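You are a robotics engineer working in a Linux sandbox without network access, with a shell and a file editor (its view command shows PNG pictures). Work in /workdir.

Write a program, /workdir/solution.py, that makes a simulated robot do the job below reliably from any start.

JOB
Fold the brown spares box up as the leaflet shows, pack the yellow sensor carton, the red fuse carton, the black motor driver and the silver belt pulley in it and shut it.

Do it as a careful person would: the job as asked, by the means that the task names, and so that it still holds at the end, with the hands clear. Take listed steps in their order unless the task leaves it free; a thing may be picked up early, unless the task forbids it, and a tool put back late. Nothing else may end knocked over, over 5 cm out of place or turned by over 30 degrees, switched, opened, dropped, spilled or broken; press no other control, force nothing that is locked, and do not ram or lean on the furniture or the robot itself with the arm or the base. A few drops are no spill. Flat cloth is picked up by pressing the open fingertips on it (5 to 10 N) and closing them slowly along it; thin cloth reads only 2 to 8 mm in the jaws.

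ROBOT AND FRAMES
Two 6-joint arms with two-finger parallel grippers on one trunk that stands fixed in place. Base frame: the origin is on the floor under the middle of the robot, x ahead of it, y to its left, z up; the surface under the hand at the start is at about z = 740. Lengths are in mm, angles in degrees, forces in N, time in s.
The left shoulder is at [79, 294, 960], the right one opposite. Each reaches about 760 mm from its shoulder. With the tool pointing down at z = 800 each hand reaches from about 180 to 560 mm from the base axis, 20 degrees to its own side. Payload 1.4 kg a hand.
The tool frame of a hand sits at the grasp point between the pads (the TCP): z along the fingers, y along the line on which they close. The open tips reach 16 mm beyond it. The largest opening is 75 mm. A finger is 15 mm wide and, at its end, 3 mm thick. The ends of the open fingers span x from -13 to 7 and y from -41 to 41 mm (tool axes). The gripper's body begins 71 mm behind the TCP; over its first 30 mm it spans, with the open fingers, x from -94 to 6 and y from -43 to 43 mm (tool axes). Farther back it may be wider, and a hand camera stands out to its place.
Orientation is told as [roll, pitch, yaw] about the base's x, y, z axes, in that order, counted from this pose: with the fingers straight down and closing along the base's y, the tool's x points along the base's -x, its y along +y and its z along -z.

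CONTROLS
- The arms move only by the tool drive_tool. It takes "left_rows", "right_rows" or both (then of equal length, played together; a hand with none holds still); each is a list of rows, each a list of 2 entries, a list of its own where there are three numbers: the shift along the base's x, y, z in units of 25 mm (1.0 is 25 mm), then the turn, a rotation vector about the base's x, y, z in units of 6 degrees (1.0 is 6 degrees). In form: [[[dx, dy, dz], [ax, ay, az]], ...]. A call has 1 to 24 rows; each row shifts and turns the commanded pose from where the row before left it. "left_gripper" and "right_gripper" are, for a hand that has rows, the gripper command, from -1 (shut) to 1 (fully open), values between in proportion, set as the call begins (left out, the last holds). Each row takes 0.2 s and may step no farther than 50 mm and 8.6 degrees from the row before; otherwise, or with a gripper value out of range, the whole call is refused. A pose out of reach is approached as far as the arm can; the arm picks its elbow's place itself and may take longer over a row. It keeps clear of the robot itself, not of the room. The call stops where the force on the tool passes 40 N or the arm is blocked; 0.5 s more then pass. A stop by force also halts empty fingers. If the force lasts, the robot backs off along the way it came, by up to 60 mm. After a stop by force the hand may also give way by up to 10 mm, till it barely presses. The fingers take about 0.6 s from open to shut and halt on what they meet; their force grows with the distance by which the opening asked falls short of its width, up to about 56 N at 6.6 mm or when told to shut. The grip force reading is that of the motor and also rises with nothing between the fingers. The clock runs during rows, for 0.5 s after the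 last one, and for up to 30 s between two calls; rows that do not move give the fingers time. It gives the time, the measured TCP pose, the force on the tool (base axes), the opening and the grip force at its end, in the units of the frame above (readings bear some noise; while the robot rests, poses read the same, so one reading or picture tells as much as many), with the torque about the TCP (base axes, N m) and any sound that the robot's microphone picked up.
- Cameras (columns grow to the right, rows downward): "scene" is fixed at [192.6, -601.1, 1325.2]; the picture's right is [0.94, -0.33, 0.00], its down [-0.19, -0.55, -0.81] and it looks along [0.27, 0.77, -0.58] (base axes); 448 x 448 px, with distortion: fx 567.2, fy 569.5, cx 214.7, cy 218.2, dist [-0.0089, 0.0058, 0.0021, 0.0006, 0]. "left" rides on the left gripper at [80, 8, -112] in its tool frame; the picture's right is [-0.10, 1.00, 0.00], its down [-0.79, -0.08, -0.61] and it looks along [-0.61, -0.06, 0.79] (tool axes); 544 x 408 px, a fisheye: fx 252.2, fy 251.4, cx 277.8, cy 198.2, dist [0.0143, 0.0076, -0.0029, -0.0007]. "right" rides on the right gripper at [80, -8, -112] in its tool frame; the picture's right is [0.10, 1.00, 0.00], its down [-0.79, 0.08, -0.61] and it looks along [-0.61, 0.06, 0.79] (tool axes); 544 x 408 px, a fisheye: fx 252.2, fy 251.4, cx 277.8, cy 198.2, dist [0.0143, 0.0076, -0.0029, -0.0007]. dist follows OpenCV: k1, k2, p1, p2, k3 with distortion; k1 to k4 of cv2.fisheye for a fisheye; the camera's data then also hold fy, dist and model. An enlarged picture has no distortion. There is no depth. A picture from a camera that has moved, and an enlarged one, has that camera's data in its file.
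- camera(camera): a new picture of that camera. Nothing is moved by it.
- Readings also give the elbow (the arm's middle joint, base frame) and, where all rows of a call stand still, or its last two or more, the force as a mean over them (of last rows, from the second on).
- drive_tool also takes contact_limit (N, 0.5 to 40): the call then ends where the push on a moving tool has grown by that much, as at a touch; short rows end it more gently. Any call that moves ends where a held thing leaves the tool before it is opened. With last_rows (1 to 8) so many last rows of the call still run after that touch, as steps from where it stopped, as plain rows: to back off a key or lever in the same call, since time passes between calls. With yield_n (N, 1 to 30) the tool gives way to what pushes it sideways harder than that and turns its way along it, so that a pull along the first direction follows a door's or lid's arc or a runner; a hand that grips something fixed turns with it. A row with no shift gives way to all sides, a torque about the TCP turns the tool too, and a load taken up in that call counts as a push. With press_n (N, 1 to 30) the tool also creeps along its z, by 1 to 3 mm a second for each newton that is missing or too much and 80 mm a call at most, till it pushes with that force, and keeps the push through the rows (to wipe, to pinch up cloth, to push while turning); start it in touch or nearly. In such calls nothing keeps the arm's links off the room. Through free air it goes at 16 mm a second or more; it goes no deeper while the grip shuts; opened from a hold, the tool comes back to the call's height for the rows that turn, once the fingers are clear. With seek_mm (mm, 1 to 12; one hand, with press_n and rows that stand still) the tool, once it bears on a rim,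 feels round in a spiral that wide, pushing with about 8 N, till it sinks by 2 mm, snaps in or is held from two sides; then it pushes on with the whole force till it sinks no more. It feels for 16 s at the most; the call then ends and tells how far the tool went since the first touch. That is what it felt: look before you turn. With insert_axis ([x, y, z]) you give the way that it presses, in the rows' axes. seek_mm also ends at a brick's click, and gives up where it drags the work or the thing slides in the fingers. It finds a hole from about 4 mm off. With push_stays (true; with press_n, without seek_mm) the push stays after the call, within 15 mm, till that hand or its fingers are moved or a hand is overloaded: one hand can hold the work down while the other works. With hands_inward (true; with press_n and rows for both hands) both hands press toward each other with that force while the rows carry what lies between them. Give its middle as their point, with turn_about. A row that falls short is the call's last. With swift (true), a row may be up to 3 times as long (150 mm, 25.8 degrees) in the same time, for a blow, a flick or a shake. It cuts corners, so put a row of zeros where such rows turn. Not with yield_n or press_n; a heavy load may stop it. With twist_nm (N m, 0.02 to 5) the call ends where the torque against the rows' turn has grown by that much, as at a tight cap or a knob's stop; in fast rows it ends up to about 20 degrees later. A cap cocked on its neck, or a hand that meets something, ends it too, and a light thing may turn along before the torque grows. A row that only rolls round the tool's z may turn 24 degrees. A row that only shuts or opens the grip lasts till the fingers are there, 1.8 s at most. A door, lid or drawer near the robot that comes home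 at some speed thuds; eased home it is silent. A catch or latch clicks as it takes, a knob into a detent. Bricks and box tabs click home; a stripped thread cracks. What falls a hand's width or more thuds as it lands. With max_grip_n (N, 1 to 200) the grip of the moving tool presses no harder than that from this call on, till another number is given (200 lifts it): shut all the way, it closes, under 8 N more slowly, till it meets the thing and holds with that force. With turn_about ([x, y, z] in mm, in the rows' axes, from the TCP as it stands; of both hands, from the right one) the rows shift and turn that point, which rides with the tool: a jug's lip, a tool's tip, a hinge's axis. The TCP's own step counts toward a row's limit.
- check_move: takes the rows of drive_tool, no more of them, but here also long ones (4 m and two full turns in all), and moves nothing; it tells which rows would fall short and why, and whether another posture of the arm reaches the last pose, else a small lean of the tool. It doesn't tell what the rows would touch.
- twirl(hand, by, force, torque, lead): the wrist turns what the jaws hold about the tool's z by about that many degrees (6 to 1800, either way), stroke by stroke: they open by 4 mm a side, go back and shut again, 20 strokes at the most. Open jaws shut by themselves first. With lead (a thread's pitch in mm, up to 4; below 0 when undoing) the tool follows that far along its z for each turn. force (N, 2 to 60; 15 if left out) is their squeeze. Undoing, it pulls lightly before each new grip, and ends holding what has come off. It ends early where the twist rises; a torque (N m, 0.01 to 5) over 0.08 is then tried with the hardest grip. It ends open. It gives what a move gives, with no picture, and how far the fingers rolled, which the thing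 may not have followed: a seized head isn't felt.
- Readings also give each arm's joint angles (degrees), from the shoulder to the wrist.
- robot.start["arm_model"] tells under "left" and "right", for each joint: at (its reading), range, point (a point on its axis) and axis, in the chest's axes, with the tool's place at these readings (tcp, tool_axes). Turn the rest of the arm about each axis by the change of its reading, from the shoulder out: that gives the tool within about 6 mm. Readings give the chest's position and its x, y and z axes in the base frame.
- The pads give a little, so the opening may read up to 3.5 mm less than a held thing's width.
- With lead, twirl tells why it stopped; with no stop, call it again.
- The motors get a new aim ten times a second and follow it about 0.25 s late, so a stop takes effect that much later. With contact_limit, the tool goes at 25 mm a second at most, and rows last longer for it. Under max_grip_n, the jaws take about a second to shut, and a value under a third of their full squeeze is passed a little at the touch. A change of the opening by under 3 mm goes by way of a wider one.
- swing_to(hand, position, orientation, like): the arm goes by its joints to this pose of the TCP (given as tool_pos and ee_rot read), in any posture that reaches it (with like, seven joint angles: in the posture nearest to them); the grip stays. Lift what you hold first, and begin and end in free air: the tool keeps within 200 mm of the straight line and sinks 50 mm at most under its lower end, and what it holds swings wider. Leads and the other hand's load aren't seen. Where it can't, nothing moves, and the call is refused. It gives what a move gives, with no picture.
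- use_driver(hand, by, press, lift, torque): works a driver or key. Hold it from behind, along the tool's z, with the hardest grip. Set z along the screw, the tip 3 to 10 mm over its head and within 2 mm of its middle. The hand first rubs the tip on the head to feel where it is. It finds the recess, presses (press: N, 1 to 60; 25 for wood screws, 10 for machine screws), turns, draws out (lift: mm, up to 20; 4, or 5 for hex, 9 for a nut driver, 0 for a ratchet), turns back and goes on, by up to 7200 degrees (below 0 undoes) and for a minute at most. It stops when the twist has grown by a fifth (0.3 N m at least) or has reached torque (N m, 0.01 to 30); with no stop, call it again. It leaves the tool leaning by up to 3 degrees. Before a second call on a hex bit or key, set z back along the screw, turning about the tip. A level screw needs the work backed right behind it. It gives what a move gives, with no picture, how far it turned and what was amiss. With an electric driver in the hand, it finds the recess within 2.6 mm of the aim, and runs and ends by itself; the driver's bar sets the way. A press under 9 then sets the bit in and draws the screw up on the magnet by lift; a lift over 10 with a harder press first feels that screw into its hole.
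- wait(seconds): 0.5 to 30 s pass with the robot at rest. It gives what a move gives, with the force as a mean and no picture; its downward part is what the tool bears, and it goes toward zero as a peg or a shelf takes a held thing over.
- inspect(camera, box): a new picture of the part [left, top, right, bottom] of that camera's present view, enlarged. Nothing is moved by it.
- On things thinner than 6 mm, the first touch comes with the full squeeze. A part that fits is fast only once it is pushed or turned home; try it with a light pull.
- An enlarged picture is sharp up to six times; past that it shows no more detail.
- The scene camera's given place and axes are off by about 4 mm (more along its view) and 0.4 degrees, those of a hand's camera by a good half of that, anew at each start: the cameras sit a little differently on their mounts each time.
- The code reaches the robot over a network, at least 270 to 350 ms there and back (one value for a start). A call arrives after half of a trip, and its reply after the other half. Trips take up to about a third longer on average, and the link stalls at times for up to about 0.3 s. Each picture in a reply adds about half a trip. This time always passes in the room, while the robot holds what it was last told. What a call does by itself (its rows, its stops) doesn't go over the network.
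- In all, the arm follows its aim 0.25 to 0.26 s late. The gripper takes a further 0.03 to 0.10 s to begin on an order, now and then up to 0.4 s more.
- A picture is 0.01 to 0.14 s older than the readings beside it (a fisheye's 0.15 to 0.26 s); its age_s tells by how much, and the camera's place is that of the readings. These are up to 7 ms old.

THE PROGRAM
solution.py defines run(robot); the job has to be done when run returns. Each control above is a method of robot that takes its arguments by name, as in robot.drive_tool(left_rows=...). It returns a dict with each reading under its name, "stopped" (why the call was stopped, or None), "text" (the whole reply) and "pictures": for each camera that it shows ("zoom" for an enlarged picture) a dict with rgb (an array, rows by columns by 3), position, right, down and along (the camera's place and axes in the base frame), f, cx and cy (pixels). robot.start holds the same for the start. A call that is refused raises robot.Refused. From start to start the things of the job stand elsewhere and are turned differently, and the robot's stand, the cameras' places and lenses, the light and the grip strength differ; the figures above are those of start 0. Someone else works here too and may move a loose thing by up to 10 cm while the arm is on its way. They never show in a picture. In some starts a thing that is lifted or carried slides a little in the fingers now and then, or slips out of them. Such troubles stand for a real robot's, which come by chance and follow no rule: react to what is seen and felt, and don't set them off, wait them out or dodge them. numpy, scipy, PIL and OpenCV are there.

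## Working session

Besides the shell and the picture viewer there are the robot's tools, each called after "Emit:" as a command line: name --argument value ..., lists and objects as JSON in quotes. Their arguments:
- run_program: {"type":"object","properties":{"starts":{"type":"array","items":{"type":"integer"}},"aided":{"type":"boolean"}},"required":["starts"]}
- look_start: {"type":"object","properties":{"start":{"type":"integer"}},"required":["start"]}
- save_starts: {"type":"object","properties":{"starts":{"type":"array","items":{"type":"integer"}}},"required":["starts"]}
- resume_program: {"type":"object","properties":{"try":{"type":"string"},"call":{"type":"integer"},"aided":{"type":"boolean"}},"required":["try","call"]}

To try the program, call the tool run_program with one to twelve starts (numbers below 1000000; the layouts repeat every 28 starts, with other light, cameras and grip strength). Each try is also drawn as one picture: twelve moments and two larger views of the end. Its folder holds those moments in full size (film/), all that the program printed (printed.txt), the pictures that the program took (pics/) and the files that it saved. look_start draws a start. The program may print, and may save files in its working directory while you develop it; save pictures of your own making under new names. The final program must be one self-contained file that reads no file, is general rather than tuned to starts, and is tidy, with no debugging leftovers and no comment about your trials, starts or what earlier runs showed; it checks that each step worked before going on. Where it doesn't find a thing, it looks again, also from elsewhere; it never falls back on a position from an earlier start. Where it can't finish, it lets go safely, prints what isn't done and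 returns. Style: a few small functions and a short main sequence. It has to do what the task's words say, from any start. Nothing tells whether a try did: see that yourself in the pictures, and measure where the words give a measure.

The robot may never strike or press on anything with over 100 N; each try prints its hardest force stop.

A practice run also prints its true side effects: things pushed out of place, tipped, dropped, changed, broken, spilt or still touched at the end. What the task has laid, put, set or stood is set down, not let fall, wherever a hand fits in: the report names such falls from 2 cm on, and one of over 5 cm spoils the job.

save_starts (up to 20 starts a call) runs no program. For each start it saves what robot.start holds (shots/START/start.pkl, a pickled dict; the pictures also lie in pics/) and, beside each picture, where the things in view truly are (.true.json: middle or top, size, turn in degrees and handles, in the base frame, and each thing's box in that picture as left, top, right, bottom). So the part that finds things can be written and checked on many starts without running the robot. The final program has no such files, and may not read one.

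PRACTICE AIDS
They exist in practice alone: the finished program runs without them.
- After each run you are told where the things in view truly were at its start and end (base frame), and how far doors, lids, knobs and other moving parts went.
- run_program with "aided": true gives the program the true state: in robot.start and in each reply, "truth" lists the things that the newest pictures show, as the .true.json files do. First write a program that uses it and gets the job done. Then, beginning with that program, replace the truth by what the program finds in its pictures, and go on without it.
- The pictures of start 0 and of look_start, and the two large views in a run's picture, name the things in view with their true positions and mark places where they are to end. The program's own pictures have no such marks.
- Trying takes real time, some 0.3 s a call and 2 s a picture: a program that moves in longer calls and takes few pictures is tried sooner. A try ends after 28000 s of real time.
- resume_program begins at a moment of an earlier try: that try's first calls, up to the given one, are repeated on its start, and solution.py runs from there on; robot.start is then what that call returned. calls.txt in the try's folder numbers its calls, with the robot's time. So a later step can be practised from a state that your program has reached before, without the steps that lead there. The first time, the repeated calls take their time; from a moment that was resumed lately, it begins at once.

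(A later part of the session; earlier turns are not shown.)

View /workdir/runs/131_start58/film.png

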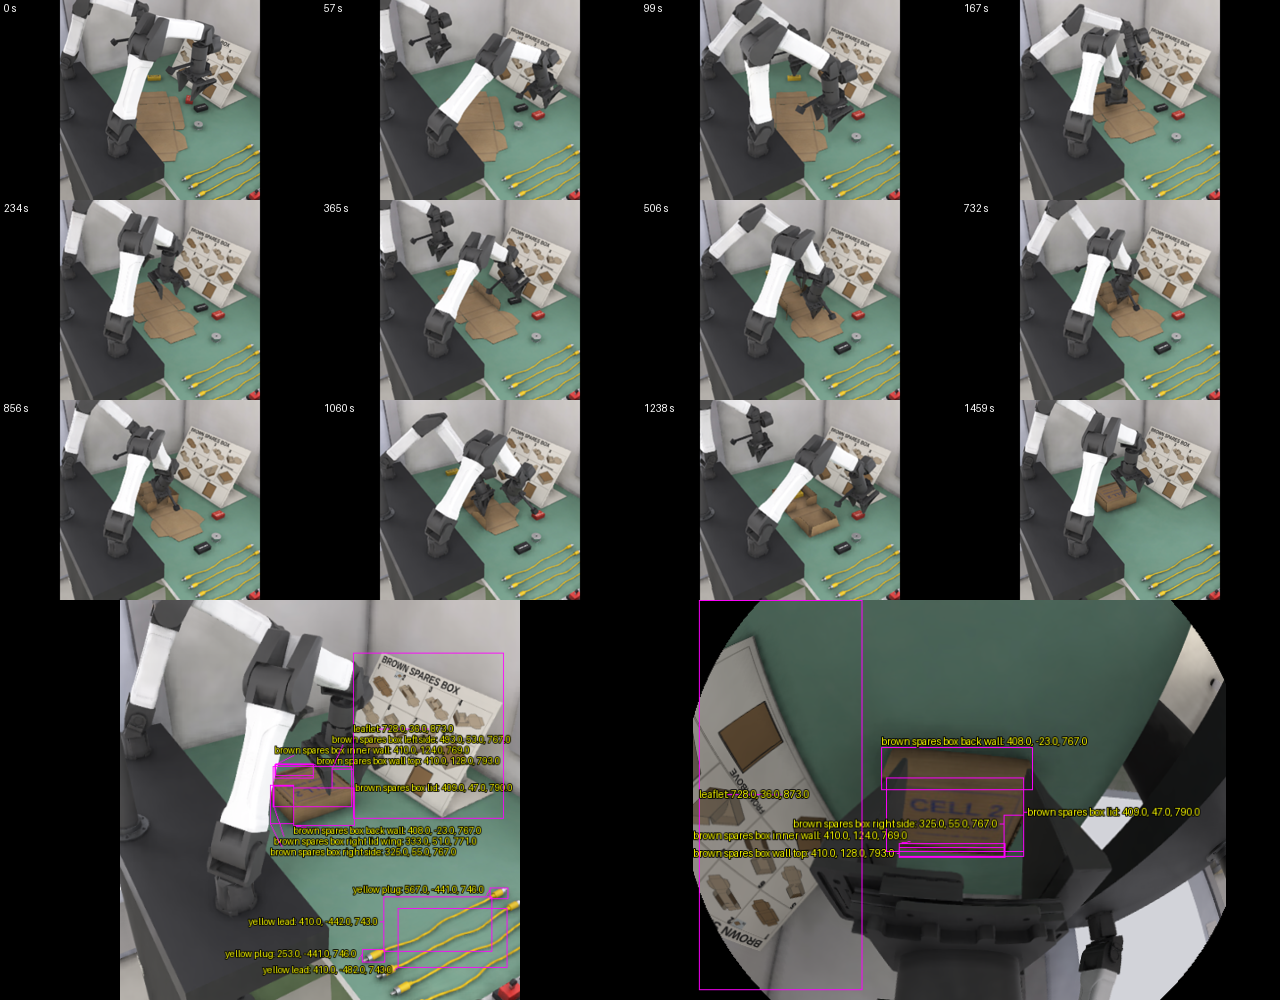

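Emit:
run_program --starts '[60,41,42,44]'

```text
start 60: the program ran to its end; ended at 1208 s after 807 calls; force stops 0; side effects: none; picture: runs/132_start60/film.png
truly, at the start (base frame, mm): brown spares box middle [284.0, 63.0, 741.0], turned 178.0 degrees; yellow sensor carton middle [443.0, 269.0, 750.0], turned -93.0 degrees; brown spares box inside top [284.0, 61.0, 743.0], turned 178.0 degrees; red fuse carton middle [472.0, 111.0, 750.0], turned 179.0 degrees; black motor driver middle [540.0, 26.0, 749.0], turned 141.0 degrees; silver belt pulley middle [563.0, -193.0, 750.0], turned 159.0 degrees; brown spares box left front ear middle [397.0, 162.0, 741.0], turned to -0.0 degrees (shut 90.0, open 0.0); brown spares box front wall middle [287.0, 165.0, 741.0], turned to -0.0 degrees (shut 90.0, open 0.0); brown spares box wall top middle [288.0, 194.0, 741.0], turned to -0.0 degrees (shut 90.0, open 0.0); brown spares box inner wall middle [289.0, 222.0, 741.0], turned to -0.0 degrees (shut 90.0, open 0.0); brown spares box left side middle [394.0, 59.0, 741.0], turned to -0.0 degrees (shut 90.0, open 0.0); brown spares box lid middle [278.0, -136.0, 741.0], turned to 0.0 degrees (shut 90.0, open 0.0); brown spares box left lid wing middle [377.0, -143.0, 741.0], turned to 0.0 degrees (shut 90.0, open 0.0); brown spares box back wall middle [281.0, -40.0, 741.0], turned to -0.0 degrees (shut 90.0, open 0.0); brown spares box left back ear middle [391.0, -42.0, 741.0], turned to 0.0 degrees (shut 90.0, open 0.0); brown spares box lid flap middle [275.0, -229.0, 741.0], turned to 0.0 degrees (shut 90.0, open 0.0)
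truly, at the end (base frame, mm): brown spares box middle [405.0, 55.0, 741.0], turned -180.0 degrees; brown spares box wall top middle [405.0, 129.0, 793.0], turned to 81.6 degrees (shut 90.0, open 0.0); brown spares box front wall middle [405.0, 132.0, 767.0], turned to 89.5 degrees (shut 90.0, open 0.0); brown spares box inner wall middle [405.0, 125.0, 768.0], turned to 97.5 degrees (shut 90.0, open 0.0); brown spares box back wall middle [405.0, -22.0, 767.0], turned to 87.9 degrees (shut 90.0, open 0.0); brown spares box lid flap middle [405.0, 121.0, 768.0], turned to 86.4 degrees (shut 90.0, open 0.0); brown spares box right back ear middle [350.0, -17.0, 767.0], turned to 92.6 degrees (shut 90.0, open 0.0); brown spares box lid middle [405.0, 49.0, 791.0], turned to 93.4 degrees (shut 90.0, open 0.0); brown spares box right lid wing middle [330.0, 51.0, 772.0], turned to 102.3 degrees (shut 90.0, open 0.0); brown spares box right side middle [321.0, 55.0, 767.0], turned to 90.2 degrees (shut 90.0, open 0.0); brown spares box left side middle [489.0, 56.0, 767.0], turned to 89.8 degrees (shut 90.0, open 0.0); yellow lead middle [360.0, -342.0, 743.0]; yellow plug middle [517.0, -341.0, 746.0], turned -90.0 degrees; yellow lead middle [360.0, -382.0, 743.0]; yellow plug middle [517.0, -381.0, 746.0], turned -90.0 degrees; leaflet middle [711.0, 102.0, 873.0], turned -88.0 degrees
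truly, parts that move: brown spares box left front ear turns from 90 (shut) to 0 (open) degrees: -0 at the start, -16.2 to 148.7 on the way, 89.6 at the end; brown spares box front wall turns from 90 (shut) to 0 (open) degrees: -0 at the start, -1.1 to 90.6 on the way, 89.5 at the end; brown spares box wall top turns from 90 (shut) to 0 (open) degrees: -0 at the start, -0.3 to 98.6 on the way, 81.6 at the end; brown spares box inner wall turns from 90 (shut) to 0 (open) degrees: -0 at the start, -2.2 to 112.2 on the way, 97.5 at the end; brown spares box left side turns from 90 (shut) to 0 (open) degrees: -0 at the start, -0 to 142.2 on the way, 89.8 at the end; brown spares box lid turns from 90 (shut) to 0 (open) degrees: 0 at the start, -0.1 to 93.4 on the way, 93.4 at the end; brown spares box left lid wing turns from 90 (shut) to 0 (open) degrees: 0 at the start, 0 to 172 on the way, 102 at the end; brown spares box back wall turns from 90 (shut) to 0 (open) degrees: -0 at the start, -1.2 to 90.7 on the way, 87.9 at the end
Done: far side wall up
Done: near side wall up
Done: front ears in
Done: back ears in
Done: front wall rolled over
Done: near wing up
Done: far wing up
Done: flap up
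Done: yellow sensor carton packed
Done: red fuse carton packed
Done: black motor driver packed
Done: silver belt pulley packed
Done: parts checked
Done: lid shut
Done: hands clear

start 41: the program ran to its end; ended at 1530 s after 1064 calls; force stops 0; side effects: none; picture: runs/132_start41/film.png
truly, at the start (base frame, mm): brown spares box middle [269.0, 139.0, 741.0], turned -179.0 degrees; yellow sensor carton middle [388.0, 397.0, 750.0], turned -24.0 degrees; brown spares box inside top [269.0, 138.0, 743.0], turned -179.0 degrees; red fuse carton middle [529.0, 251.0, 750.0], turned 48.0 degrees; black motor driver middle [501.0, 38.0, 749.0], turned 144.0 degrees; silver belt pulley middle [530.0, -85.0, 750.0], turned 28.0 degrees; yellow lead middle [360.0, -412.0, 743.0]; yellow lead middle [360.0, -372.0, 743.0]; brown spares box inner wall middle [266.0, 299.0, 741.0], turned to -0.0 degrees (shut 90.0, open 0.0); brown spares box wall top middle [267.0, 270.0, 741.0], turned to -0.0 degrees (shut 90.0, open 0.0); yellow lead middle [360.0, -332.0, 743.0]; brown spares box front wall middle [267.0, 242.0, 741.0], turned to -0.0 degrees (shut 90.0, open 0.0); brown spares box left front ear middle [377.0, 244.0, 741.0], turned to -0.0 degrees (shut 90.0, open 0.0); yellow plug middle [517.0, -411.0, 746.0], turned -90.0 degrees; yellow lead middle [360.0, -292.0, 743.0]; yellow plug middle [517.0, -371.0, 746.0], turned -90.0 degrees
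truly, at the end (base frame, mm): brown spares box middle [297.0, -415.0, 774.0], turned -179.0 degrees; yellow sensor carton middle [315.0, -363.0, 764.0], turned 1.0 degrees; brown spares box inside top [297.0, -416.0, 776.0], turned -179.0 degrees; red fuse carton middle [329.0, -394.0, 778.0], turned 1.0 degrees; black motor driver middle [317.0, -313.0, 749.0], turned 179.0 degrees; silver belt pulley middle [600.0, -205.0, 750.0], turned 29.0 degrees; brown spares box wall top middle [296.0, -327.0, 792.0], turned to 84.1 degrees (shut 90.0, open 0.0); yellow lead middle [360.0, -288.0, 743.0]; brown spares box front wall middle [297.0, -335.0, 767.0], turned to 89.5 degrees (shut 90.0, open 0.0); brown spares box inner wall middle [297.0, -341.0, 771.0], turned to 95.1 degrees (shut 90.0, open 0.0); yellow plug middle [203.0, -290.0, 747.0], turned -85.0 degrees; yellow lead middle [349.0, -342.0, 743.0]; yellow plug middle [193.0, -326.0, 747.0], turned -97.0 degrees; yellow lead middle [353.0, -370.0, 743.0]; brown spares box left side middle [381.0, -404.0, 800.0], turned to 89.8 degrees (shut 90.0, open 0.0); yellow plug middle [517.0, -291.0, 747.0], turned -91.0 degrees
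truly, parts that move: brown spares box inner wall turns from 90 (shut) to 0 (open) degrees: -0 at the start, -2.2 to 110.7 on the way, 95.1 at the end; brown spares box wall top turns from 90 (shut) to 0 (open) degrees: -0 at the start, -0.3 to 98.5 on the way, 84.1 at the end; brown spares box front wall turns from 90 (shut) to 0 (open) degrees: -0 at the start, -2 to 90.5 on the way, 89.5 at the end; brown spares box left front ear turns from 90 (shut) to 0 (open) degrees: -0 at the start, -74.1 to 147.8 on the way, 89.6 at the end; brown spares box left side turns from 90 (shut) to 0 (open) degrees: -0 at the start, -0 to 159.7 on the way, 89.8 at the end; brown spares box right front ear turns from 90 (shut) to 0 (open) degrees: -0 at the start, -73.4 to 144.5 on the way, 89.6 at the end; brown spares box back wall turns from 90 (shut) to 0 (open) degrees: -0 at the start, -2 to 4.7 on the way, -1.8 at the end; brown spares box lid flap turns from 90 (shut) to 0 (open) degrees: 0 at the start, -0.1 to 172 on the way, 102.2 at the end
Done: far side wall up
Done: near side wall up
Done: front ears in
Done: back ears in
Done: front wall rolled over
Done: near wing up
Done: far wing up
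Done: flap up
Done: yellow sensor carton packed
Done: red fuse carton packed
Trouble: the black motor driver does not come up
Trouble: the black motor driver does not come up
Trouble: the black motor driver does not come up
Trouble: the black motor driver does not come up
Not done: black motor driver packed, silver belt pulley packed, parts checked, lid shut, hands clear

start 42: the program ran to its end; ended at 1157 s after 766 calls; force stops 0; side effects: none; picture: runs/132_start42/film.png
truly, at the start (base frame, mm): brown spares box middle [331.0, 42.0, 741.0], turned 165.0 degrees; yellow sensor carton middle [549.0, 184.0, 750.0], turned -121.0 degrees; brown spares box inside top [331.0, 40.0, 743.0], turned 165.0 degrees; red fuse carton middle [587.0, 37.0, 750.0], turned -178.0 degrees; black motor driver middle [568.0, -99.0, 749.0], turned -78.0 degrees; silver belt pulley middle [506.0, -214.0, 750.0], turned 90.0 degrees; brown spares box lid middle [281.0, -151.0, 741.0], turned to -0.0 degrees (shut 90.0, open 0.0); brown spares box right side middle [225.0, 69.0, 741.0], turned to -0.0 degrees (shut 90.0, open 0.0); brown spares box left lid wing middle [376.0, -179.0, 741.0], turned to 0.0 degrees (shut 90.0, open 0.0); brown spares box right front ear middle [251.0, 169.0, 741.0], turned to -0.0 degrees (shut 90.0, open 0.0); brown spares box back wall middle [306.0, -57.0, 741.0], turned to -0.0 degrees (shut 90.0, open 0.0); brown spares box lid flap middle [258.0, -240.0, 741.0], turned to 0.0 degrees (shut 90.0, open 0.0); brown spares box front wall middle [357.0, 141.0, 741.0], turned to -0.0 degrees (shut 90.0, open 0.0); brown spares box left back ear middle [412.0, -84.0, 741.0], turned to 0.0 degrees (shut 90.0, open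 0.0); brown spares box right lid wing middle [185.0, -129.0, 741.0], turned to 0.0 degrees (shut 90.0, open 0.0); brown spares box wall top middle [364.0, 169.0, 741.0], turned to -0.0 degrees (shut 90.0, open 0.0)
truly, at the end (base frame, mm): brown spares box middle [409.0, 69.0, 741.0], turned -179.0 degrees; brown spares box wall top middle [408.0, 143.0, 793.0], turned to 82.6 degrees (shut 90.0, open 0.0); brown spares box front wall middle [408.0, 146.0, 767.0], turned to 89.5 degrees (shut 90.0, open 0.0); brown spares box back wall middle [410.0, -8.0, 767.0], turned to 88.0 degrees (shut 90.0, open 0.0); brown spares box inner wall middle [408.0, 139.0, 768.0], turned to 96.6 degrees (shut 90.0, open 0.0); brown spares box lid flap middle [408.0, 135.0, 767.0], turned to 86.1 degrees (shut 90.0, open 0.0); brown spares box right back ear middle [354.0, -3.0, 767.0], turned to 93.3 degrees (shut 90.0, open 0.0); brown spares box lid middle [409.0, 63.0, 790.0], turned to 93.7 degrees (shut 90.0, open 0.0); brown spares box right lid wing middle [334.0, 64.0, 771.0], turned to 102.4 degrees (shut 90.0, open 0.0); brown spares box right side middle [325.0, 68.0, 767.0], turned to 89.8 degrees (shut 90.0, open 0.0); brown spares box left side middle [493.0, 70.0, 767.0], turned to 89.8 degrees (shut 90.0, open 0.0); leaflet middle [749.0, -7.0, 873.0], turned -89.0 degrees; yellow lead middle [410.0, -442.0, 743.0]; yellow plug middle [567.0, -441.0, 746.0], turned -90.0 degrees; yellow plug middle [253.0, -441.0, 746.0], turned -90.0 degrees; yellow lead middle [410.0, -482.0, 743.0]
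truly, parts that move: brown spares box lid turns from 90 (shut) to 0 (open) degrees: -0 at the start, -0.2 to 93.7 on the way, 93.7 at the end; brown spares box right side turns from 90 (shut) to 0 (open) degrees: -0 at the start, -0 to 148.6 on the way, 89.8 at the end; brown spares box left lid wing turns from 90 (shut) to 0 (open) degrees: 0 at the start, 0 to 172 on the way, 102.4 at the end; brown spares box right front ear turns from 90 (shut) to 0 (open) degrees: -0 at the start, -34.7 to 145.7 on the way, 89.6 at the end; brown spares box back wall turns from 90 (shut) to 0 (open) degrees: -0 at the start, -1.2 to 90.6 on the way, 88 at the end; brown spares box lid flap turns from 90 (shut) to 0 (open) degrees: 0 at the start, 0 to 172 on the way, 86.1 at the end; brown spares box front wall turns from 90 (shut) to 0 (open) degrees: -0 at the start, -1.7 to 90.8 on the way, 89.5 at the end; brown spares box left back ear turns from 90 (shut) to 0 (open) degrees: 0 at the start, -8.6 to 172 on the way, 93.3 at the end
Done: far side wall up
Done: near side wall up
Done: front ears in
Done: back ears in
Done: front wall rolled over
Done: near wing up
Done: far wing up
Done: flap up
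Done: yellow sensor carton packed
Done: red fuse carton packed
Done: black motor driver packed
Done: silver belt pulley packed
Done: parts checked
Done: lid shut
Done: hands clear

start 44: the program ran to its end; ended at 1058 s after 694 calls; force stops 0; side effects: none; picture: runs/132_start44/film.png
truly, at the start (base frame, mm): brown spares box middle [372.0, 48.0, 741.0], turned 172.0 degrees; yellow sensor carton middle [655.0, 218.0, 750.0], turned 37.0 degrees; brown spares box inside top [372.0, 46.0, 743.0], turned 172.0 degrees; red fuse carton middle [564.0, 177.0, 750.0], turned -126.0 degrees; black motor driver middle [570.0, -73.0, 749.0], turned 22.0 degrees; silver belt pulley middle [558.0, -287.0, 750.0], turned -169.0 degrees; brown spares box right front ear middle [279.0, 165.0, 741.0], turned to -0.0 degrees (shut 90.0, open 0.0); brown spares box right side middle [264.0, 64.0, 741.0], turned to -0.0 degrees (shut 90.0, open 0.0); brown spares box front wall middle [387.0, 149.0, 741.0], turned to -0.0 degrees (shut 90.0, open 0.0); brown spares box wall top middle [391.0, 177.0, 741.0], turned to -0.0 degrees (shut 90.0, open 0.0); brown spares box inner wall middle [396.0, 206.0, 741.0], turned to -0.0 degrees (shut 90.0, open 0.0); brown spares box right back ear middle [249.0, -37.0, 741.0], turned to 0.0 degrees (shut 90.0, open 0.0); brown spares box right lid wing middle [245.0, -138.0, 741.0], turned to 0.0 degrees (shut 90.0, open 0.0); brown spares box back wall middle [357.0, -53.0, 741.0], turned to -0.0 degrees (shut 90.0, open 0.0); brown spares box left front ear middle [496.0, 133.0, 741.0], turned to -0.0 degrees (shut 90.0, open 0.0); brown spares box lid middle [343.0, -149.0, 741.0], turned to 0.0 degrees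 (shut 90.0, open 0.0)
truly, at the end (base frame, mm): brown spares box middle [404.0, 50.0, 741.0], turned 179.0 degrees; brown spares box wall top middle [405.0, 124.0, 793.0], turned to 80.9 degrees (shut 90.0, open 0.0); brown spares box front wall middle [405.0, 127.0, 767.0], turned to 89.5 degrees (shut 90.0, open 0.0); brown spares box inner wall middle [405.0, 120.0, 768.0], turned to 98.2 degrees (shut 90.0, open 0.0); brown spares box back wall middle [403.0, -27.0, 767.0], turned to 88.0 degrees (shut 90.0, open 0.0); brown spares box lid flap middle [405.0, 116.0, 766.0], turned to 85.8 degrees (shut 90.0, open 0.0); brown spares box right back ear middle [347.0, -21.0, 767.0], turned to 92.7 degrees (shut 90.0, open 0.0); brown spares box lid middle [404.0, 44.0, 790.0], turned to 94.0 degrees (shut 90.0, open 0.0); brown spares box right lid wing middle [328.0, 47.0, 771.0], turned to 102.2 degrees (shut 90.0, open 0.0); brown spares box right side middle [320.0, 51.0, 767.0], turned to 89.9 degrees (shut 90.0, open 0.0); brown spares box left side middle [488.0, 49.0, 767.0], turned to 89.8 degrees (shut 90.0, open 0.0); leaflet middle [732.0, -106.0, 873.0], turned -89.0 degrees; yellow lead middle [410.0, -442.0, 743.0]; yellow plug middle [567.0, -441.0, 746.0], turned -90.0 degrees; yellow lead middle [410.0, -482.0, 743.0]; yellow plug middle [567.0, -481.0, 746.0], turned -90.0 degrees
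truly, parts that move: brown spares box right front ear turns from 90 (shut) to 0 (open) degrees: -0 at the start, -74.6 to 145.3 on the way, 89.6 at the end; brown spares box right side turns from 90 (shut) to 0 (open) degrees: -0 at the start, -0 to 159.8 on the way, 89.9 at the end; brown spares box front wall turns from 90 (shut) to 0 (open) degrees: -0 at the start, -0.6 to 90.6 on the way, 89.5 at the end; brown spares box wall top turns from 90 (shut) to 0 (open) degrees: -0 at the start, -0.3 to 98.5 on the way, 80.9 at the end; brown spares box inner wall turns from 90 (shut) to 0 (open) degrees: -0 at the start, -1.7 to 110.9 on the way, 98.2 at the end; brown spares box right back ear turns from 90 (shut) to 0 (open) degrees: 0 at the start, -74.5 to 172 on the way, 92.7 at the end; brown spares box right lid wing turns from 90 (shut) to 0 (open) degrees: 0 at the start, 0 to 172 on the way, 102.2 at the end; brown spares box back wall turns from 90 (shut) to 0 (open) degrees: -0 at the start, -1.2 to 90.8 on the way, 88 at the end
Done: far side wall up
Done: near side wall up
Done: front ears in
Done: back ears in
Done: front wall rolled over
Done: near wing up
Done: far wing up
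Done: flap up
Done: yellow sensor carton packed
Done: red fuse carton packed
Done: black motor driver packed
Done: silver belt pulley packed
Done: parts checked
Done: lid shut
Done: hands clear
```

```bash
cd /workdir; for d in runs/132_*; do echo == $d $(grep -c '^Done' $d/printed.txt); grep -v '^Done' $d/printed.txt | cut -c1-160; done
```

```text
== runs/132_start41 10
Trouble: the black motor driver does not come up
Trouble: the black motor driver does not come up
Trouble: the black motor driver does not come up
Trouble: the black motor driver does not come up
Not done: black motor driver packed, silver belt pulley packed, parts checked, lid shut, hands clear
== runs/132_start42 15
== runs/132_start44 15
== runs/132_start60 15
```

View /workdir/runs/132_start41/film.png

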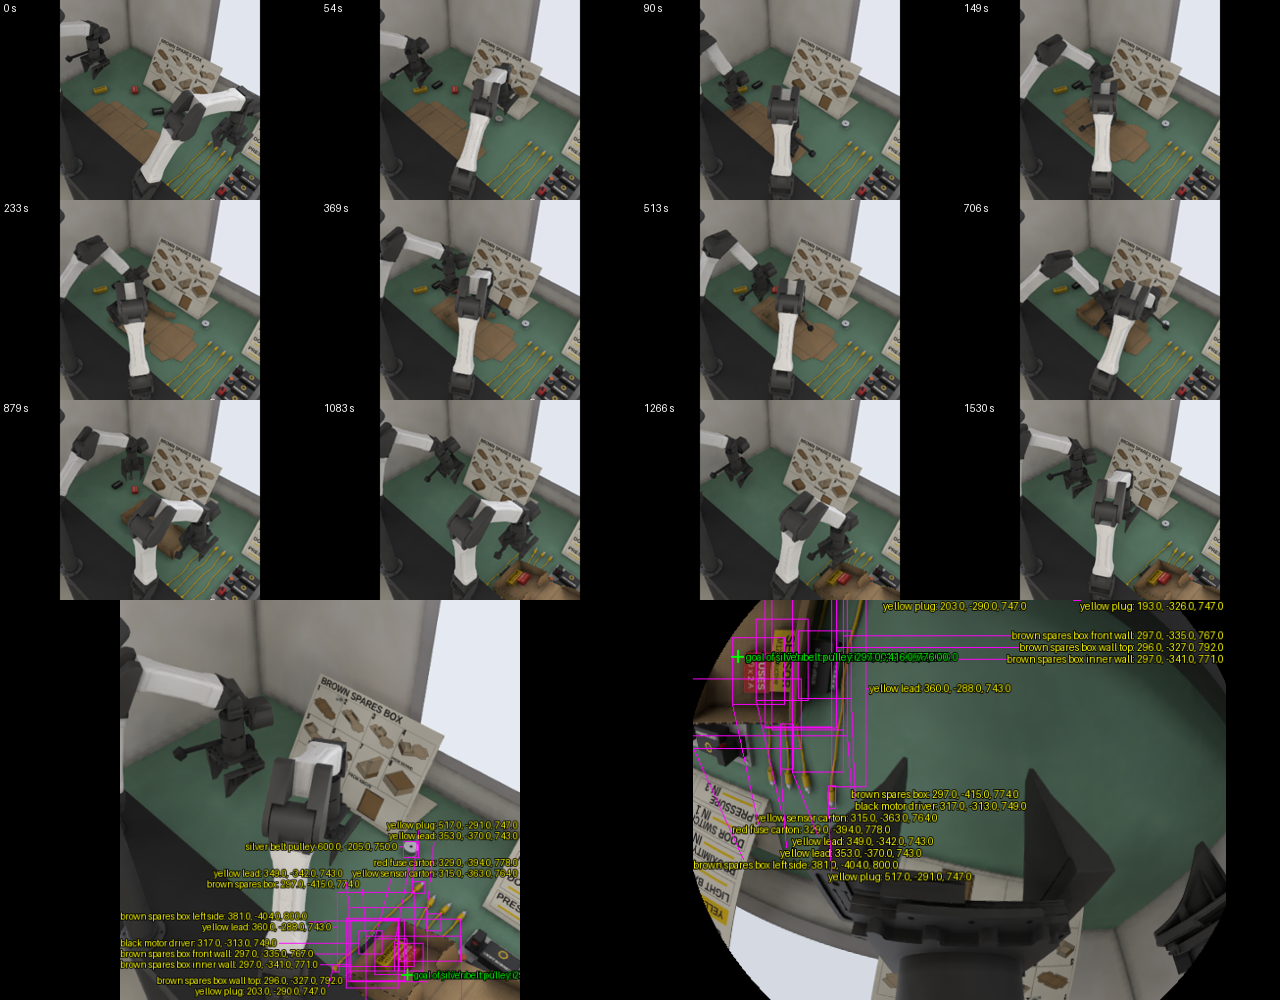

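```bash
cd /workdir && ls runs/132_start41/pics | grep -v json | tail -75 | tr '\n' ' '; echo; awk '$1>640' runs/132_start41/calls.txt | grep -v drive_tool | awk '{printf "%s:%s:%s ", $1,$2,substr($4,1,3)}'; echo; sed -n '/^class Grasp/,$p' src/f_parts.py
```

```text
671_left.png 673_left.png 676_left.png 679_left.png 682_left.png 691_left.png 700_left.png 704_right.png 707_right.png 716_right.png 726_right.png 729_right.png 732_left.png 735_right.png 738_left.png 742_right.png 745_left.png 748_right.png 751_right.png 754_left.png 757_right.png 760_left.png 763_right.png 766_left.png 769_right.png 772_left.png 775_right.png 778_right.png 781_left.png 785_right.png 788_left.png 791_right.png 794_left.png 797_right.png 800_left.png 803_right.png 808_right.png 815_right.png 818_right.png 825_right.png 829_right.png 836_right.png 839_right.png 860_left.png 861_right.png 864_left.png 865_right.png 868_right.png 871_left.png 875_right.png 878_left.png 881_right.png 884_left.png 887_right.png 890_left.png 893_right.png 898_right.png 905_right.png 908_right.png 915_right.png 918_right.png 926_right.png 929_right.png 950_left.png 951_right.png 954_left.png 955_right.png 958_right.png 961_right.png 968_right.png 971_right.png 979_right.png 982_right.png 989_right.png 992_right.png 
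642:969.7:che 645:973.9:cam 646:974.9:che 648:979.4:cam 649:980.1:che 651:982.7:cam 652:983.4:che 654:986.6:che 656:989.2:che 658:991.4:che 660:994.5:cam 661:995.4:che 662:995.8:che 664:1000.6:che 667:1003.8:che 670:1008.0:cam 671:1008.8:che 673:1013.1:cam 674:1013.8:che 676:1016.8:cam 677:1017.4:che 679:1020.4:cam 680:1021.1:che 682:1024.7:cam 683:1025.3:che 685:1028.9:cam 686:1029.5:che 688:1033.1:cam 689:1033.8:che 691:1036.3:cam 692:1037.2:che 694:1042.6:cam 695:1043.4:che 697:1047.2:cam 698:1047.9:che 700:1050.8:cam 701:1051.6:che 703:1055.2:cam 704:1055.9:che 706:1059.5:cam 707:1060.1:che 709:1063.7:cam 710:1064.3:che 712:1066.9:cam 713:1067.6:che 715:1070.6:cam 716:1071.3:che 718:1074.2:cam 719:1075.1:che 721:1078.6:cam 722:1079.4:che 724:1082.4:cam 725:1083.0:che 727:1086.0:cam 728:1086.7:che 730:1090.3:cam 731:1090.9:che 733:1094.5:cam 734:1095.1:che 736:1098.7:cam 737:1099.3:che 739:1101.9:cam 740:1102.6:che 742:1105.5:cam 743:1106.3:che 745:1109.2:cam 746:1110.0:che 748:1113.6:che 750:1116.5:cam 751:1117.2:che 753:1120.6:che 755:1122.8:che 757:1126.8:cam 758:1127.4:che 760:1130.0:cam 761:1130.7:che 763:1134.1:che 765:1136.3:che 767:1140.2:cam 768:1140.9:che 770:1143.5:cam 771:1144.1:che 773:1147.3:che 775:1149.5:che 777:1153.4:cam 778:1154.3:che 780:1156.9:cam 781:1157.7:che 783:1160.8:che 785:1163.0:che 787:1164.8:che 790:1168.2:che 792:1170.5:che 794:1172.9:che 796:1174.7:che 798:1177.4:swi 799:1178.9:swi 801:1180.6:cam 802:1181.3:cam 803:1182.0:che 805:1185.8:cam 806:1186.4:cam 807:1189.2:che 809:1194.6:cam 810:1195.5:che 812:1198.5:cam 813:1199.3:che 815:1202.2:cam 816:1203.0:che 818:1206.5:cam 819:1207.3:che 821:1210.8:cam 822:1211.6:che 824:1215.2:cam 825:1215.8:che 827:1218.4:cam 828:1219.2:che 830:1222.2:cam 831:1222.9:che 833:1225.8:cam 834:1226.6:che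 836:1230.3:che 838:1233.1:cam 839:1233.7:che 841:1237.0:che 843:1239.2:che 845:1243.2:cam 846:1243.9:che 848:1246.4:cam 849:1247.1:che 851:1250.3:che 853:1252.5:che 855:1256.5:cam 856:1257.2:che 858:1259.8:cam 859:1260.5:che 861:1263.9:che 863:1266.1:che 865:1270.1:cam 866:1270.8:che 868:1273.3:cam 869:1274.0:che 871:1277.2:che 873:1279.3:che 875:1281.1:che 878:1284.5:che 880:1286.9:che 882:1289.3:che 884:1291.0:che 886:1293.8:swi 887:1295.2:swi 889:1297.0:cam 890:1297.5:cam 891:1298.4:che 893:1302.2:cam 894:1302.9:cam 895:1306.6:che 897:1312.0:cam 898:1312.7:che 900:1315.5:cam 901:1316.1:che 903:1319.5:che 905:1321.7:che 907:1325.7:cam 908:1326.3:che 910:1328.9:cam 911:1329.7:che 913:1332.9:che 915:1335.1:che 917:1339.1:cam 918:1339.8:che 920:1342.4:cam 921:1343.0:che 923:1346.2:che 925:1348.4:che 927:1352.4:cam 928:1353.0:che 930:1355.6:cam 931:1356.3:che 933:1359.4:che 935:1361.6:che 937:1363.4:che 940:1366.8:che 942:1369.2:che 944:1371.5:che 946:1373.3:che 948:1376.1:swi 949:1377.5:swi 951:1379.3:cam 952:1379.8:cam 953:1380.5:che 955:1384.2:cam 956:1384.9:cam 957:1387.4:che 959:1392.8:cam 960:1393.5:che 962:1396.5:cam 963:1397.2:che 965:1400.1:cam 966:1400.8:che 968:1404.3:cam 969:1405.0:che 971:1408.5:cam 972:1409.1:che 974:1412.6:cam 975:1413.3:che 977:1415.8:cam 978:1416.5:che 980:1419.5:cam 981:1420.2:che 983:1423.1:cam 984:1423.9:che 986:1427.4:che 988:1430.2:cam 989:1431.0:che 991:1434.3:che 993:1436.5:che 995:1440.5:cam 996:1441.2:che 998:1443.7:cam 999:1444.4:che 1001:1447.6:che 1003:1449.9:che 1005:1453.9:cam 1006:1454.7:che 1008:1457.2:cam 1009:1457.9:che 1011:1461.3:che 1013:1463.5:che 1015:1467.5:cam 1016:1468.3:che 1018:1471.3:cam 1019:1472.2:che 1021:1475.2:cam 1022:1475.9:che 1024:1479.5:cam 1025:1480.2:che 1027:1483.8:cam 1028:1484.5:che 1030:1488.1:cam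 1031:1488.8:che 1033:1491.4:cam 1034:1492.2:che 1036:1495.2:cam 1037:1496.0:che 1039:1499.0:cam 1040:1499.8:che 1042:1503.4:che 1044:1506.2:cam 1045:1506.9:che 1047:1510.2:che 1049:1512.4:che 1051:1514.2:che 1054:1517.5:che 1056:1520.0:che 1058:1522.4:che 1060:1524.2:che 1062:1526.9:swi 1063:1528.3:swi 
class Grasp(namedtuple("Grasp", "hand azimuth pitch roll")):
    """How a hand stands to a part: the camera toward azimuth, along the part's length."""

    def over(self, pose, height, force=0, pace=30):
        return Way((*pose[:2], height), stance(*self[1:]), GRIP, -force * UP, pace)

    def descent(self, pose):
        return [self.over(pose, 32, pace=14), self.over(pose, 14, pace=6), self.over(pose, 8, 3, 3)]

    def reaches(self, cell, pose):
        return all(cell.reaches(self.hand, self.over(pose, height)) for height in (CARRYING_HEIGHT, 8))

    def for_laying(self, cell, pose):
        """The like hold that lays the part along a pose; None if out of reach."""
        pitches = sorted(range(-4, 29, 4), key=lambda pitch: abs(pitch - self.pitch))
        grasps = [Grasp(self.hand, 180 + pose[2], pitch, 0) for pitch in pitches]
        return next((grasp for grasp in grasps if grasp.reaches(cell, pose)), None)


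def grasp_for(cell, name, pose, hands):
    """The handiest grasp across a part's width that one of the hands can reach, best with some to spare; or None."""
    if is_round(name):
        azimuths = [(azimuth, 0) for azimuth in range(100, 261, 20)]
    else:
        azimuths = [((pose[2] + half + skew) % 360, abs(skew)) for half in (0, 180) for skew in (0, 10, -10)]
    choices = [(skew + 1.5 * abs(roll) + abs(pitch - 16) / 2 + abs(azimuth - 180) / 15 - pose[1] * OWN_SIDE[hand] / 40,
                Grasp(hand, azimuth, pitch, roll)) for hand in hands for azimuth, skew in azimuths
               for pitch in (-10, 3, 16, 26, 35, 44) for roll in (0, 8, -8, 15, -15)]
    return next((grasp for spare in (18, 0) for _, grasp in sorted(choices)
                 if grasp.reaches(cell, pose + spare * U) and grasp.reaches(cell, pose - spare / 2 * U)), None)


def holds_part(cell, hand):
    return 14 < cell.gap(hand) < 66


def go_over(cell, table, name, hands):
    """Takes a hand over a part, and follows it till it is seen to have stayed there; returns the grasp for it."""
    hand = aim = None
    for _ in range(7):
        lost = name not in table.parts
        pose = table.find(cell, name)
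        grasp = grasp_for(cell, name, pose, hands)
        if grasp is None:
            raise Trouble(f"the {name} lies out of reach")
        stayed = grasp.hand == hand and np.abs(np.r_[pose[:2], grasp.azimuth] - aim).max() < 25
        hand, aim = grasp.hand, np.r_[pose[:2], grasp.azimuth]
        if lost or not stayed:
            ways = [Way((400, 170 * OWN_SIDE[hand], 110), stance(180, 15)), grasp.over(pose, CARRYING_HEIGHT)]
            cell.travel({hand: ways, OTHER[hand]: [aside(OTHER[hand])]}, {hand: 75}, hold=2)
        if stayed:
            return grasp
        del table.parts[name]
        table.watch([cell.look(hand, leeway=3)])
    raise Trouble(f"the {name} is not found under the hand")


def pick_up(cell, table, name, hands=HANDS):
    """Takes a last look at a part from close by, grips it and lifts it a little; returns the grasp."""
    for _ in range(4):
        grasp = go_over(cell, table, name, hands)
        hand, first = grasp.hand, table.parts[name]
        opening = min(PARTS[name].size[1] + (15 if is_inside(cell, table, name, 95) else 28), 75)
        above, close_by = grasp.over(first, CARRYING_HEIGHT), grasp.over(first, 44, pace=12)
        cell.travel({hand: [above, close_by]}, {hand: opening}, hold=2)
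        table.watch([cell.look(hand, leeway=3)])
        pose = table.parts[name] + cell.miss(hand, close_by, BASE_FRAME) * [0.75, 0.75, 0]
        if np.linalg.norm((pose - first)[:2]) < 30:
            cell.travel({hand: [grasp.over(pose, 40, pace=6), *grasp.descent(pose)]})
        if cell.tip(hand, GRIP)[2] < 20 + opening / 2 * abs(close_by.axes[2, 1]):
            cell.travel({hand: [grasp.over(pose, 8, 1)]}, {hand: 0}, hold=6, max_grip_n=28)
            cell.travel({hand: [grasp.over(pose, 32, pace=8)]})
            if holds_part(cell, hand):
                cell.carried = grasp, pose
                table.packed.discard(name)
                del table.parts[name]
                return grasp
        cell.travel({hand: [grasp.over(first, 44), above]}, {hand: opening}, max_grip_n=200)
    raise Trouble(f"the {name} does not come up")


def carry(cell, grasp, pose, height):
    """Takes the held part over a pose; returns the grasp there."""
    hand, laying = grasp.hand, grasp.for_laying(cell, pose)
    if laying is None:
        raise Trouble(f"the {hand} hand cannot lay its part down")
    here = cell.arms[hand].goal[0] + cell.arms[hand].goal[1] @ GRIP
    cell.travel({hand: [grasp.over(here, height, pace=20), laying.over(pose, height)]}, hold=2)
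    if not holds_part(cell, hand):
        cell.carried = None
    return laying


def set_down(cell, laying, pose, slid=SLIDE):
    """Lowers the held part until it stands at a pose and lets go; returns False if it slips out or meets something."""
    hand = laying.hand
    above = laying.over(pose, cell.tip(hand, GRIP)[2])
    cell.travel({hand: [above, *laying.descent(pose), laying.over(pose, 7, 5)]}, hold=2)
    height = cell.tip(hand, GRIP)[2]
    down = bool(cell.carried) and height < 24 + slid
    if down:
        cell.travel({hand: [laying.over(pose, height, 0.5)]}, hold=0)
        cell.carried = None
        cell.move({}, {hand: cell.gap(hand) + 10}, hold=4)
    clear = laying.over(pose, max(35, height + 10), pace=8)
    cell.travel({hand: [clear, laying.over(pose, CARRYING_HEIGHT, pace=15)]}, hold=0)
    return down


def look_below(cell, table, hand):
    cell.move({}, {hand: 75}, hold=3, max_grip_n=200)
    table.watch([cell.look(hand, leeway=3)])


def slot_pose(cell, name, spread):
    """Where a part goes in the box, if it is to lie farther from the others by spread."""
    slot = PARTS[name].slot + np.sign(PARTS[name].slot) * spread
    return np.r_[laid([*slot, 0], cell.state[POSE])[:2], cell.state[POSE][2]]


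def is_inside(cell, table, name, bounds):
    """Whether a part is known to lie within bounds about the box's middle."""
    if name not in table.parts:
        return False
    origin, frame = box_frame(cell.state)
    corners = (laid(PARTS[name].shape, table.parts[name]) - origin) @ frame
    return (np.abs(corners[:, :2]) < bounds).all()


def pack(cell, table, name):
    """Lays a part in the box, and lays it anew if it fell in or is in the way of the wings or the flap."""
    for tries in range(6):
        well_laid = name in table.packed and is_inside(cell, table, name, (69, 60))
        if well_laid or tries > 2 and is_inside(cell, table, name, (88, 80)):
            return
        grasp = pick_up(cell, table, name)
        for spread, slid in (0, 0), (4, SLIDE), (9, SLIDE):
            grasp = carry(cell, grasp, slot_pose(cell, name, spread), CARRYING_HEIGHT)
            cell.look(grasp.hand, leeway=4)
            if cell.carried and set_down(cell, grasp, slot_pose(cell, name, spread), slid):
                table.parts[name] = slot_pose(cell, name, spread)
                table.packed.add(name)
            if not cell.carried:
                break
        else:
            raise Trouble(f"the {name} does not go into the box")
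        look_below(cell, table, grasp.hand)
    raise Trouble(f"the {name} does not stay in the box")


def check_packing(cell, table):
    table.watch([look_from(cell, "left", Way((*cell.state[POSE][:2], 100), stance(180, 18)))])
    for name in PARTS:
        pack(cell, table, name)


def parking_spot(cell, table, name, grasp, zone):
    """The nearest pose off the zone where a part can be laid from a grasp, or None."""
    radius = np.hypot(*PARTS[name].size) / 2
    free = np.minimum(table.room, distances(zone | table.taken(but=name)) - 12) > radius + 16
    spots = GRID[::4, ::4][free[::4, ::4]] * [1, 1, 0]
    reach = np.linalg.norm((spots - cell.arms[grasp.hand].pivots[0])[:, :2], axis=1)
    spots = spots[(reach < 540) & (spots[:, 0] > 300)]
    spots = spots[np.argsort(np.linalg.norm((spots - table.parts[name])[:, :2], axis=1) + 0.5 * spots[:, 0])]
    return next((spot for spot in spots if grasp.for_laying(cell, spot)), None)


def park(cell, table, name, zone):
    """Lays a part down off the zone; returns False if no hand can."""
    table.find_all(cell)
    grasps = [grasp_for(cell, name, table.parts[name], hands) for hands in (HANDS, ["left"], ["right"])]
    for grasp in filter(None, grasps):
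        spot = parking_spot(cell, table, name, grasp, zone)
        if spot is not None:
            grasp = pick_up(cell, table, name, [grasp.hand])
            laying = carry(cell, grasp, spot, CARRYING_HEIGHT if cell.angle("far side") > 20 else 56)
            if cell.carried and set_down(cell, laying, spot):
                table.parts[name] = spot
            if cell.carried:
                table.room = np.minimum(table.room, distances(covered(laid(disc(40), spot))))
                raise Trouble(f"the {name} meets something")
            look_below(cell, table, grasp.hand)
            table.find(cell, name)
            return True
    return False
```

```bash
cd /workdir && python3 - <<'EOF'
import glob,os,cv2,numpy as np
calls=[l.split() for l in open('runs/132_start41/calls.txt')]
cams=[(int(c[0]),float(c[1])) for c in calls if c[3].startswith('camera')]
pics=sorted([p for p in glob.glob('runs/132_start41/pics/*.png') if not os.path.basename(p).startswith('000')],key=lambda p:int(os.path.basename(p).split('_')[0]))
print(len(cams),len(pics))
pairs=list(zip(cams[::-1],pics[::-1]))[::-1]
sel=[(c,p) for c,p in pairs if 905<c[1]<1030][-30:]
ims=[]
for c,p in sel:
    im=cv2.resize(cv2.imread(p),(272,204)); im=cv2.convertScaleAbs(im,alpha=1.5)
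    cv2.putText(im,'%.0fs %s'%(c[1],os.path.basename(p).split('_')[1][0]),(3,14),0,.5,(0,255,255),1); ims.append(im)
while len(ims)%6: ims.append(ims[0]*0)
cv2.imwrite('tmp/s41.png',np.vstack([np.hstack(ims[i:i+6]) for i in range(0,len(ims),6)]))
ims=[]
for d in ['131_start82','131_start68','131_start56','131_start57','131_start58','131_start59','132_start60','132_start42','132_start44']:
    f=cv2.imread(f'runs/{d}/film.png'); im=np.hstack([cv2.resize(f[400:600,1020:1220],(260,260)),cv2.resize(f[600:1000,760:1160],(260,260))])
    cv2.putText(im,d[4:],(3,14),0,.5,(0,255,255),1); ims.append(im)
cv2.imwrite('tmp/ends.png',np.vstack([np.hstack(ims[i:i+3]) for i in range(0,9,3)]))
EOF
```

```text
190 190
```

View /workdir/tmp/s41.png

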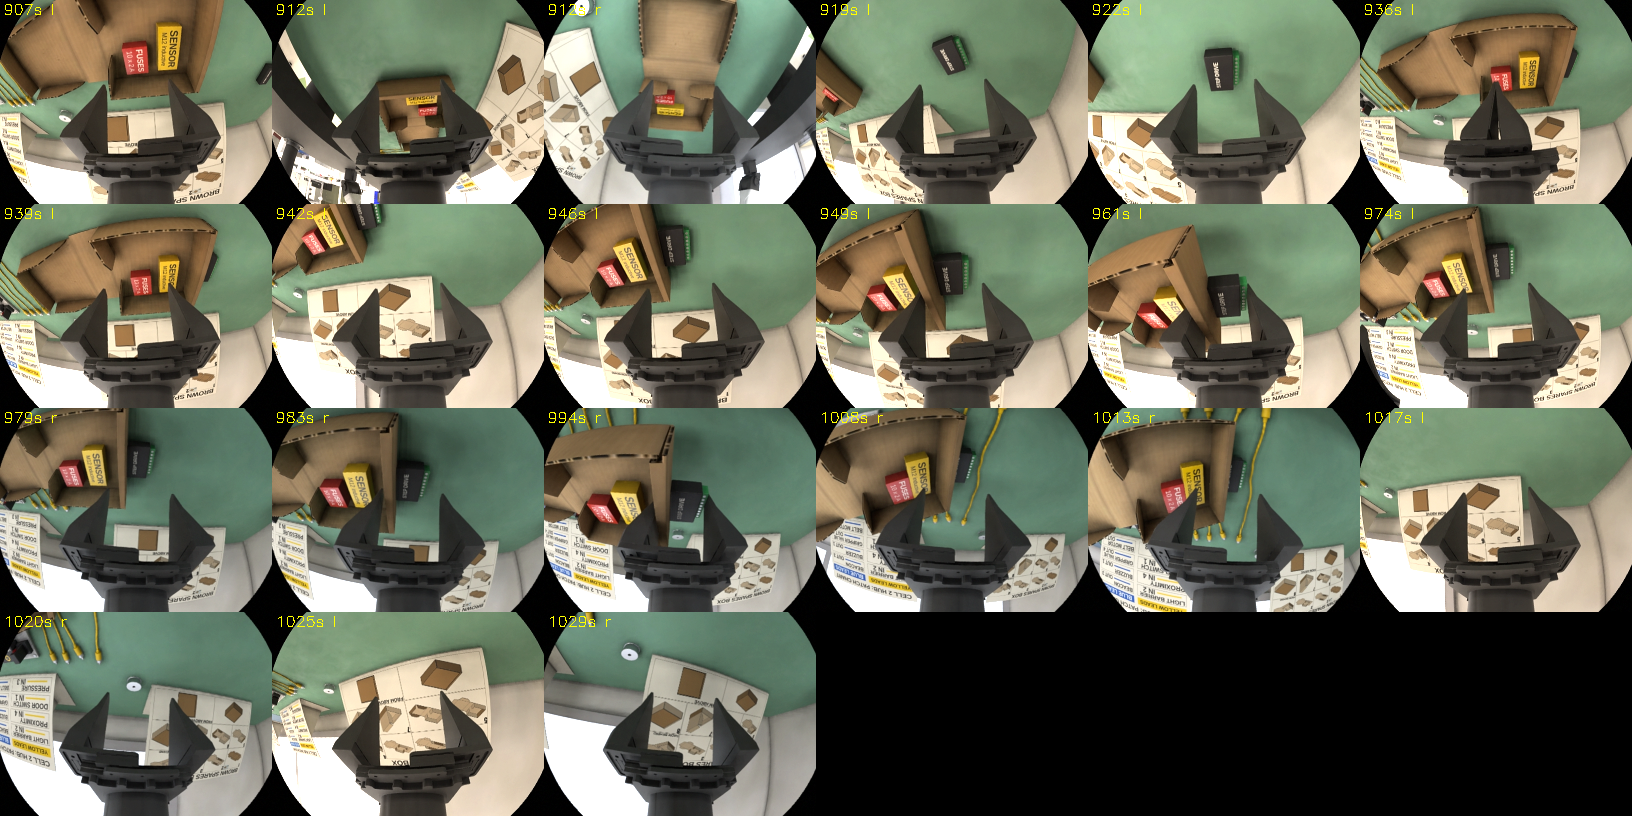

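View /workdir/tmp/ends.png

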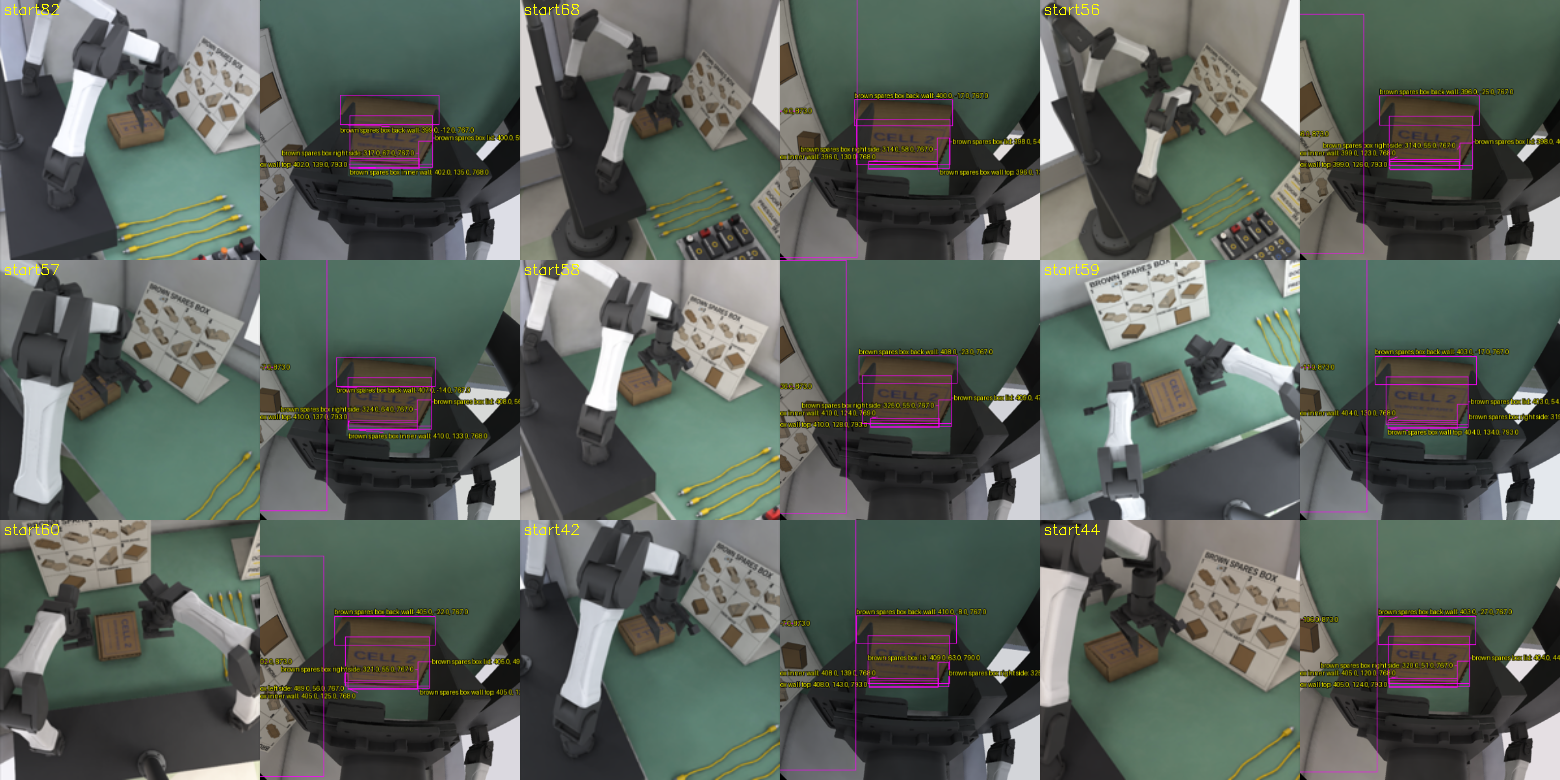

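```bash
cd /workdir && cmp solution.py bak/solution_131.py && echo "same as the tested file"; python3 -c "import solution; print(callable(solution.run))"; grep -n -E "^(import|from) " solution.py; grep -n -i -E "\bopen\(|imwrite|imread|pickle|truth|sys\.path|debug|todo" solution.py; grep -n "print(" solution.py
```

```text
same as the tested file
True
6:import re
7:from collections import namedtuple
8:from contextlib import suppress
9:from copy import copy
10:from itertools import product
12:import cv2
13:import numpy as np
261:# What makes a reading differ from the truth: joint offsets, the shoulder's pose, sag, link lengths,
1326:    def footprint(self, name):
1331:        masks = [covered(self.footprint(name)) for name in self.parts if name != but]
1736:                  if read(to_zone, table.footprint(name)).min() < 10 and not is_inside(cell, table, name, 95)]
1828:            print("Trouble:", trouble)
1860:            print("Done:", steps.pop(0)[0])
1862:        print("Not done:", ", ".join(step[0] for step in steps))
```

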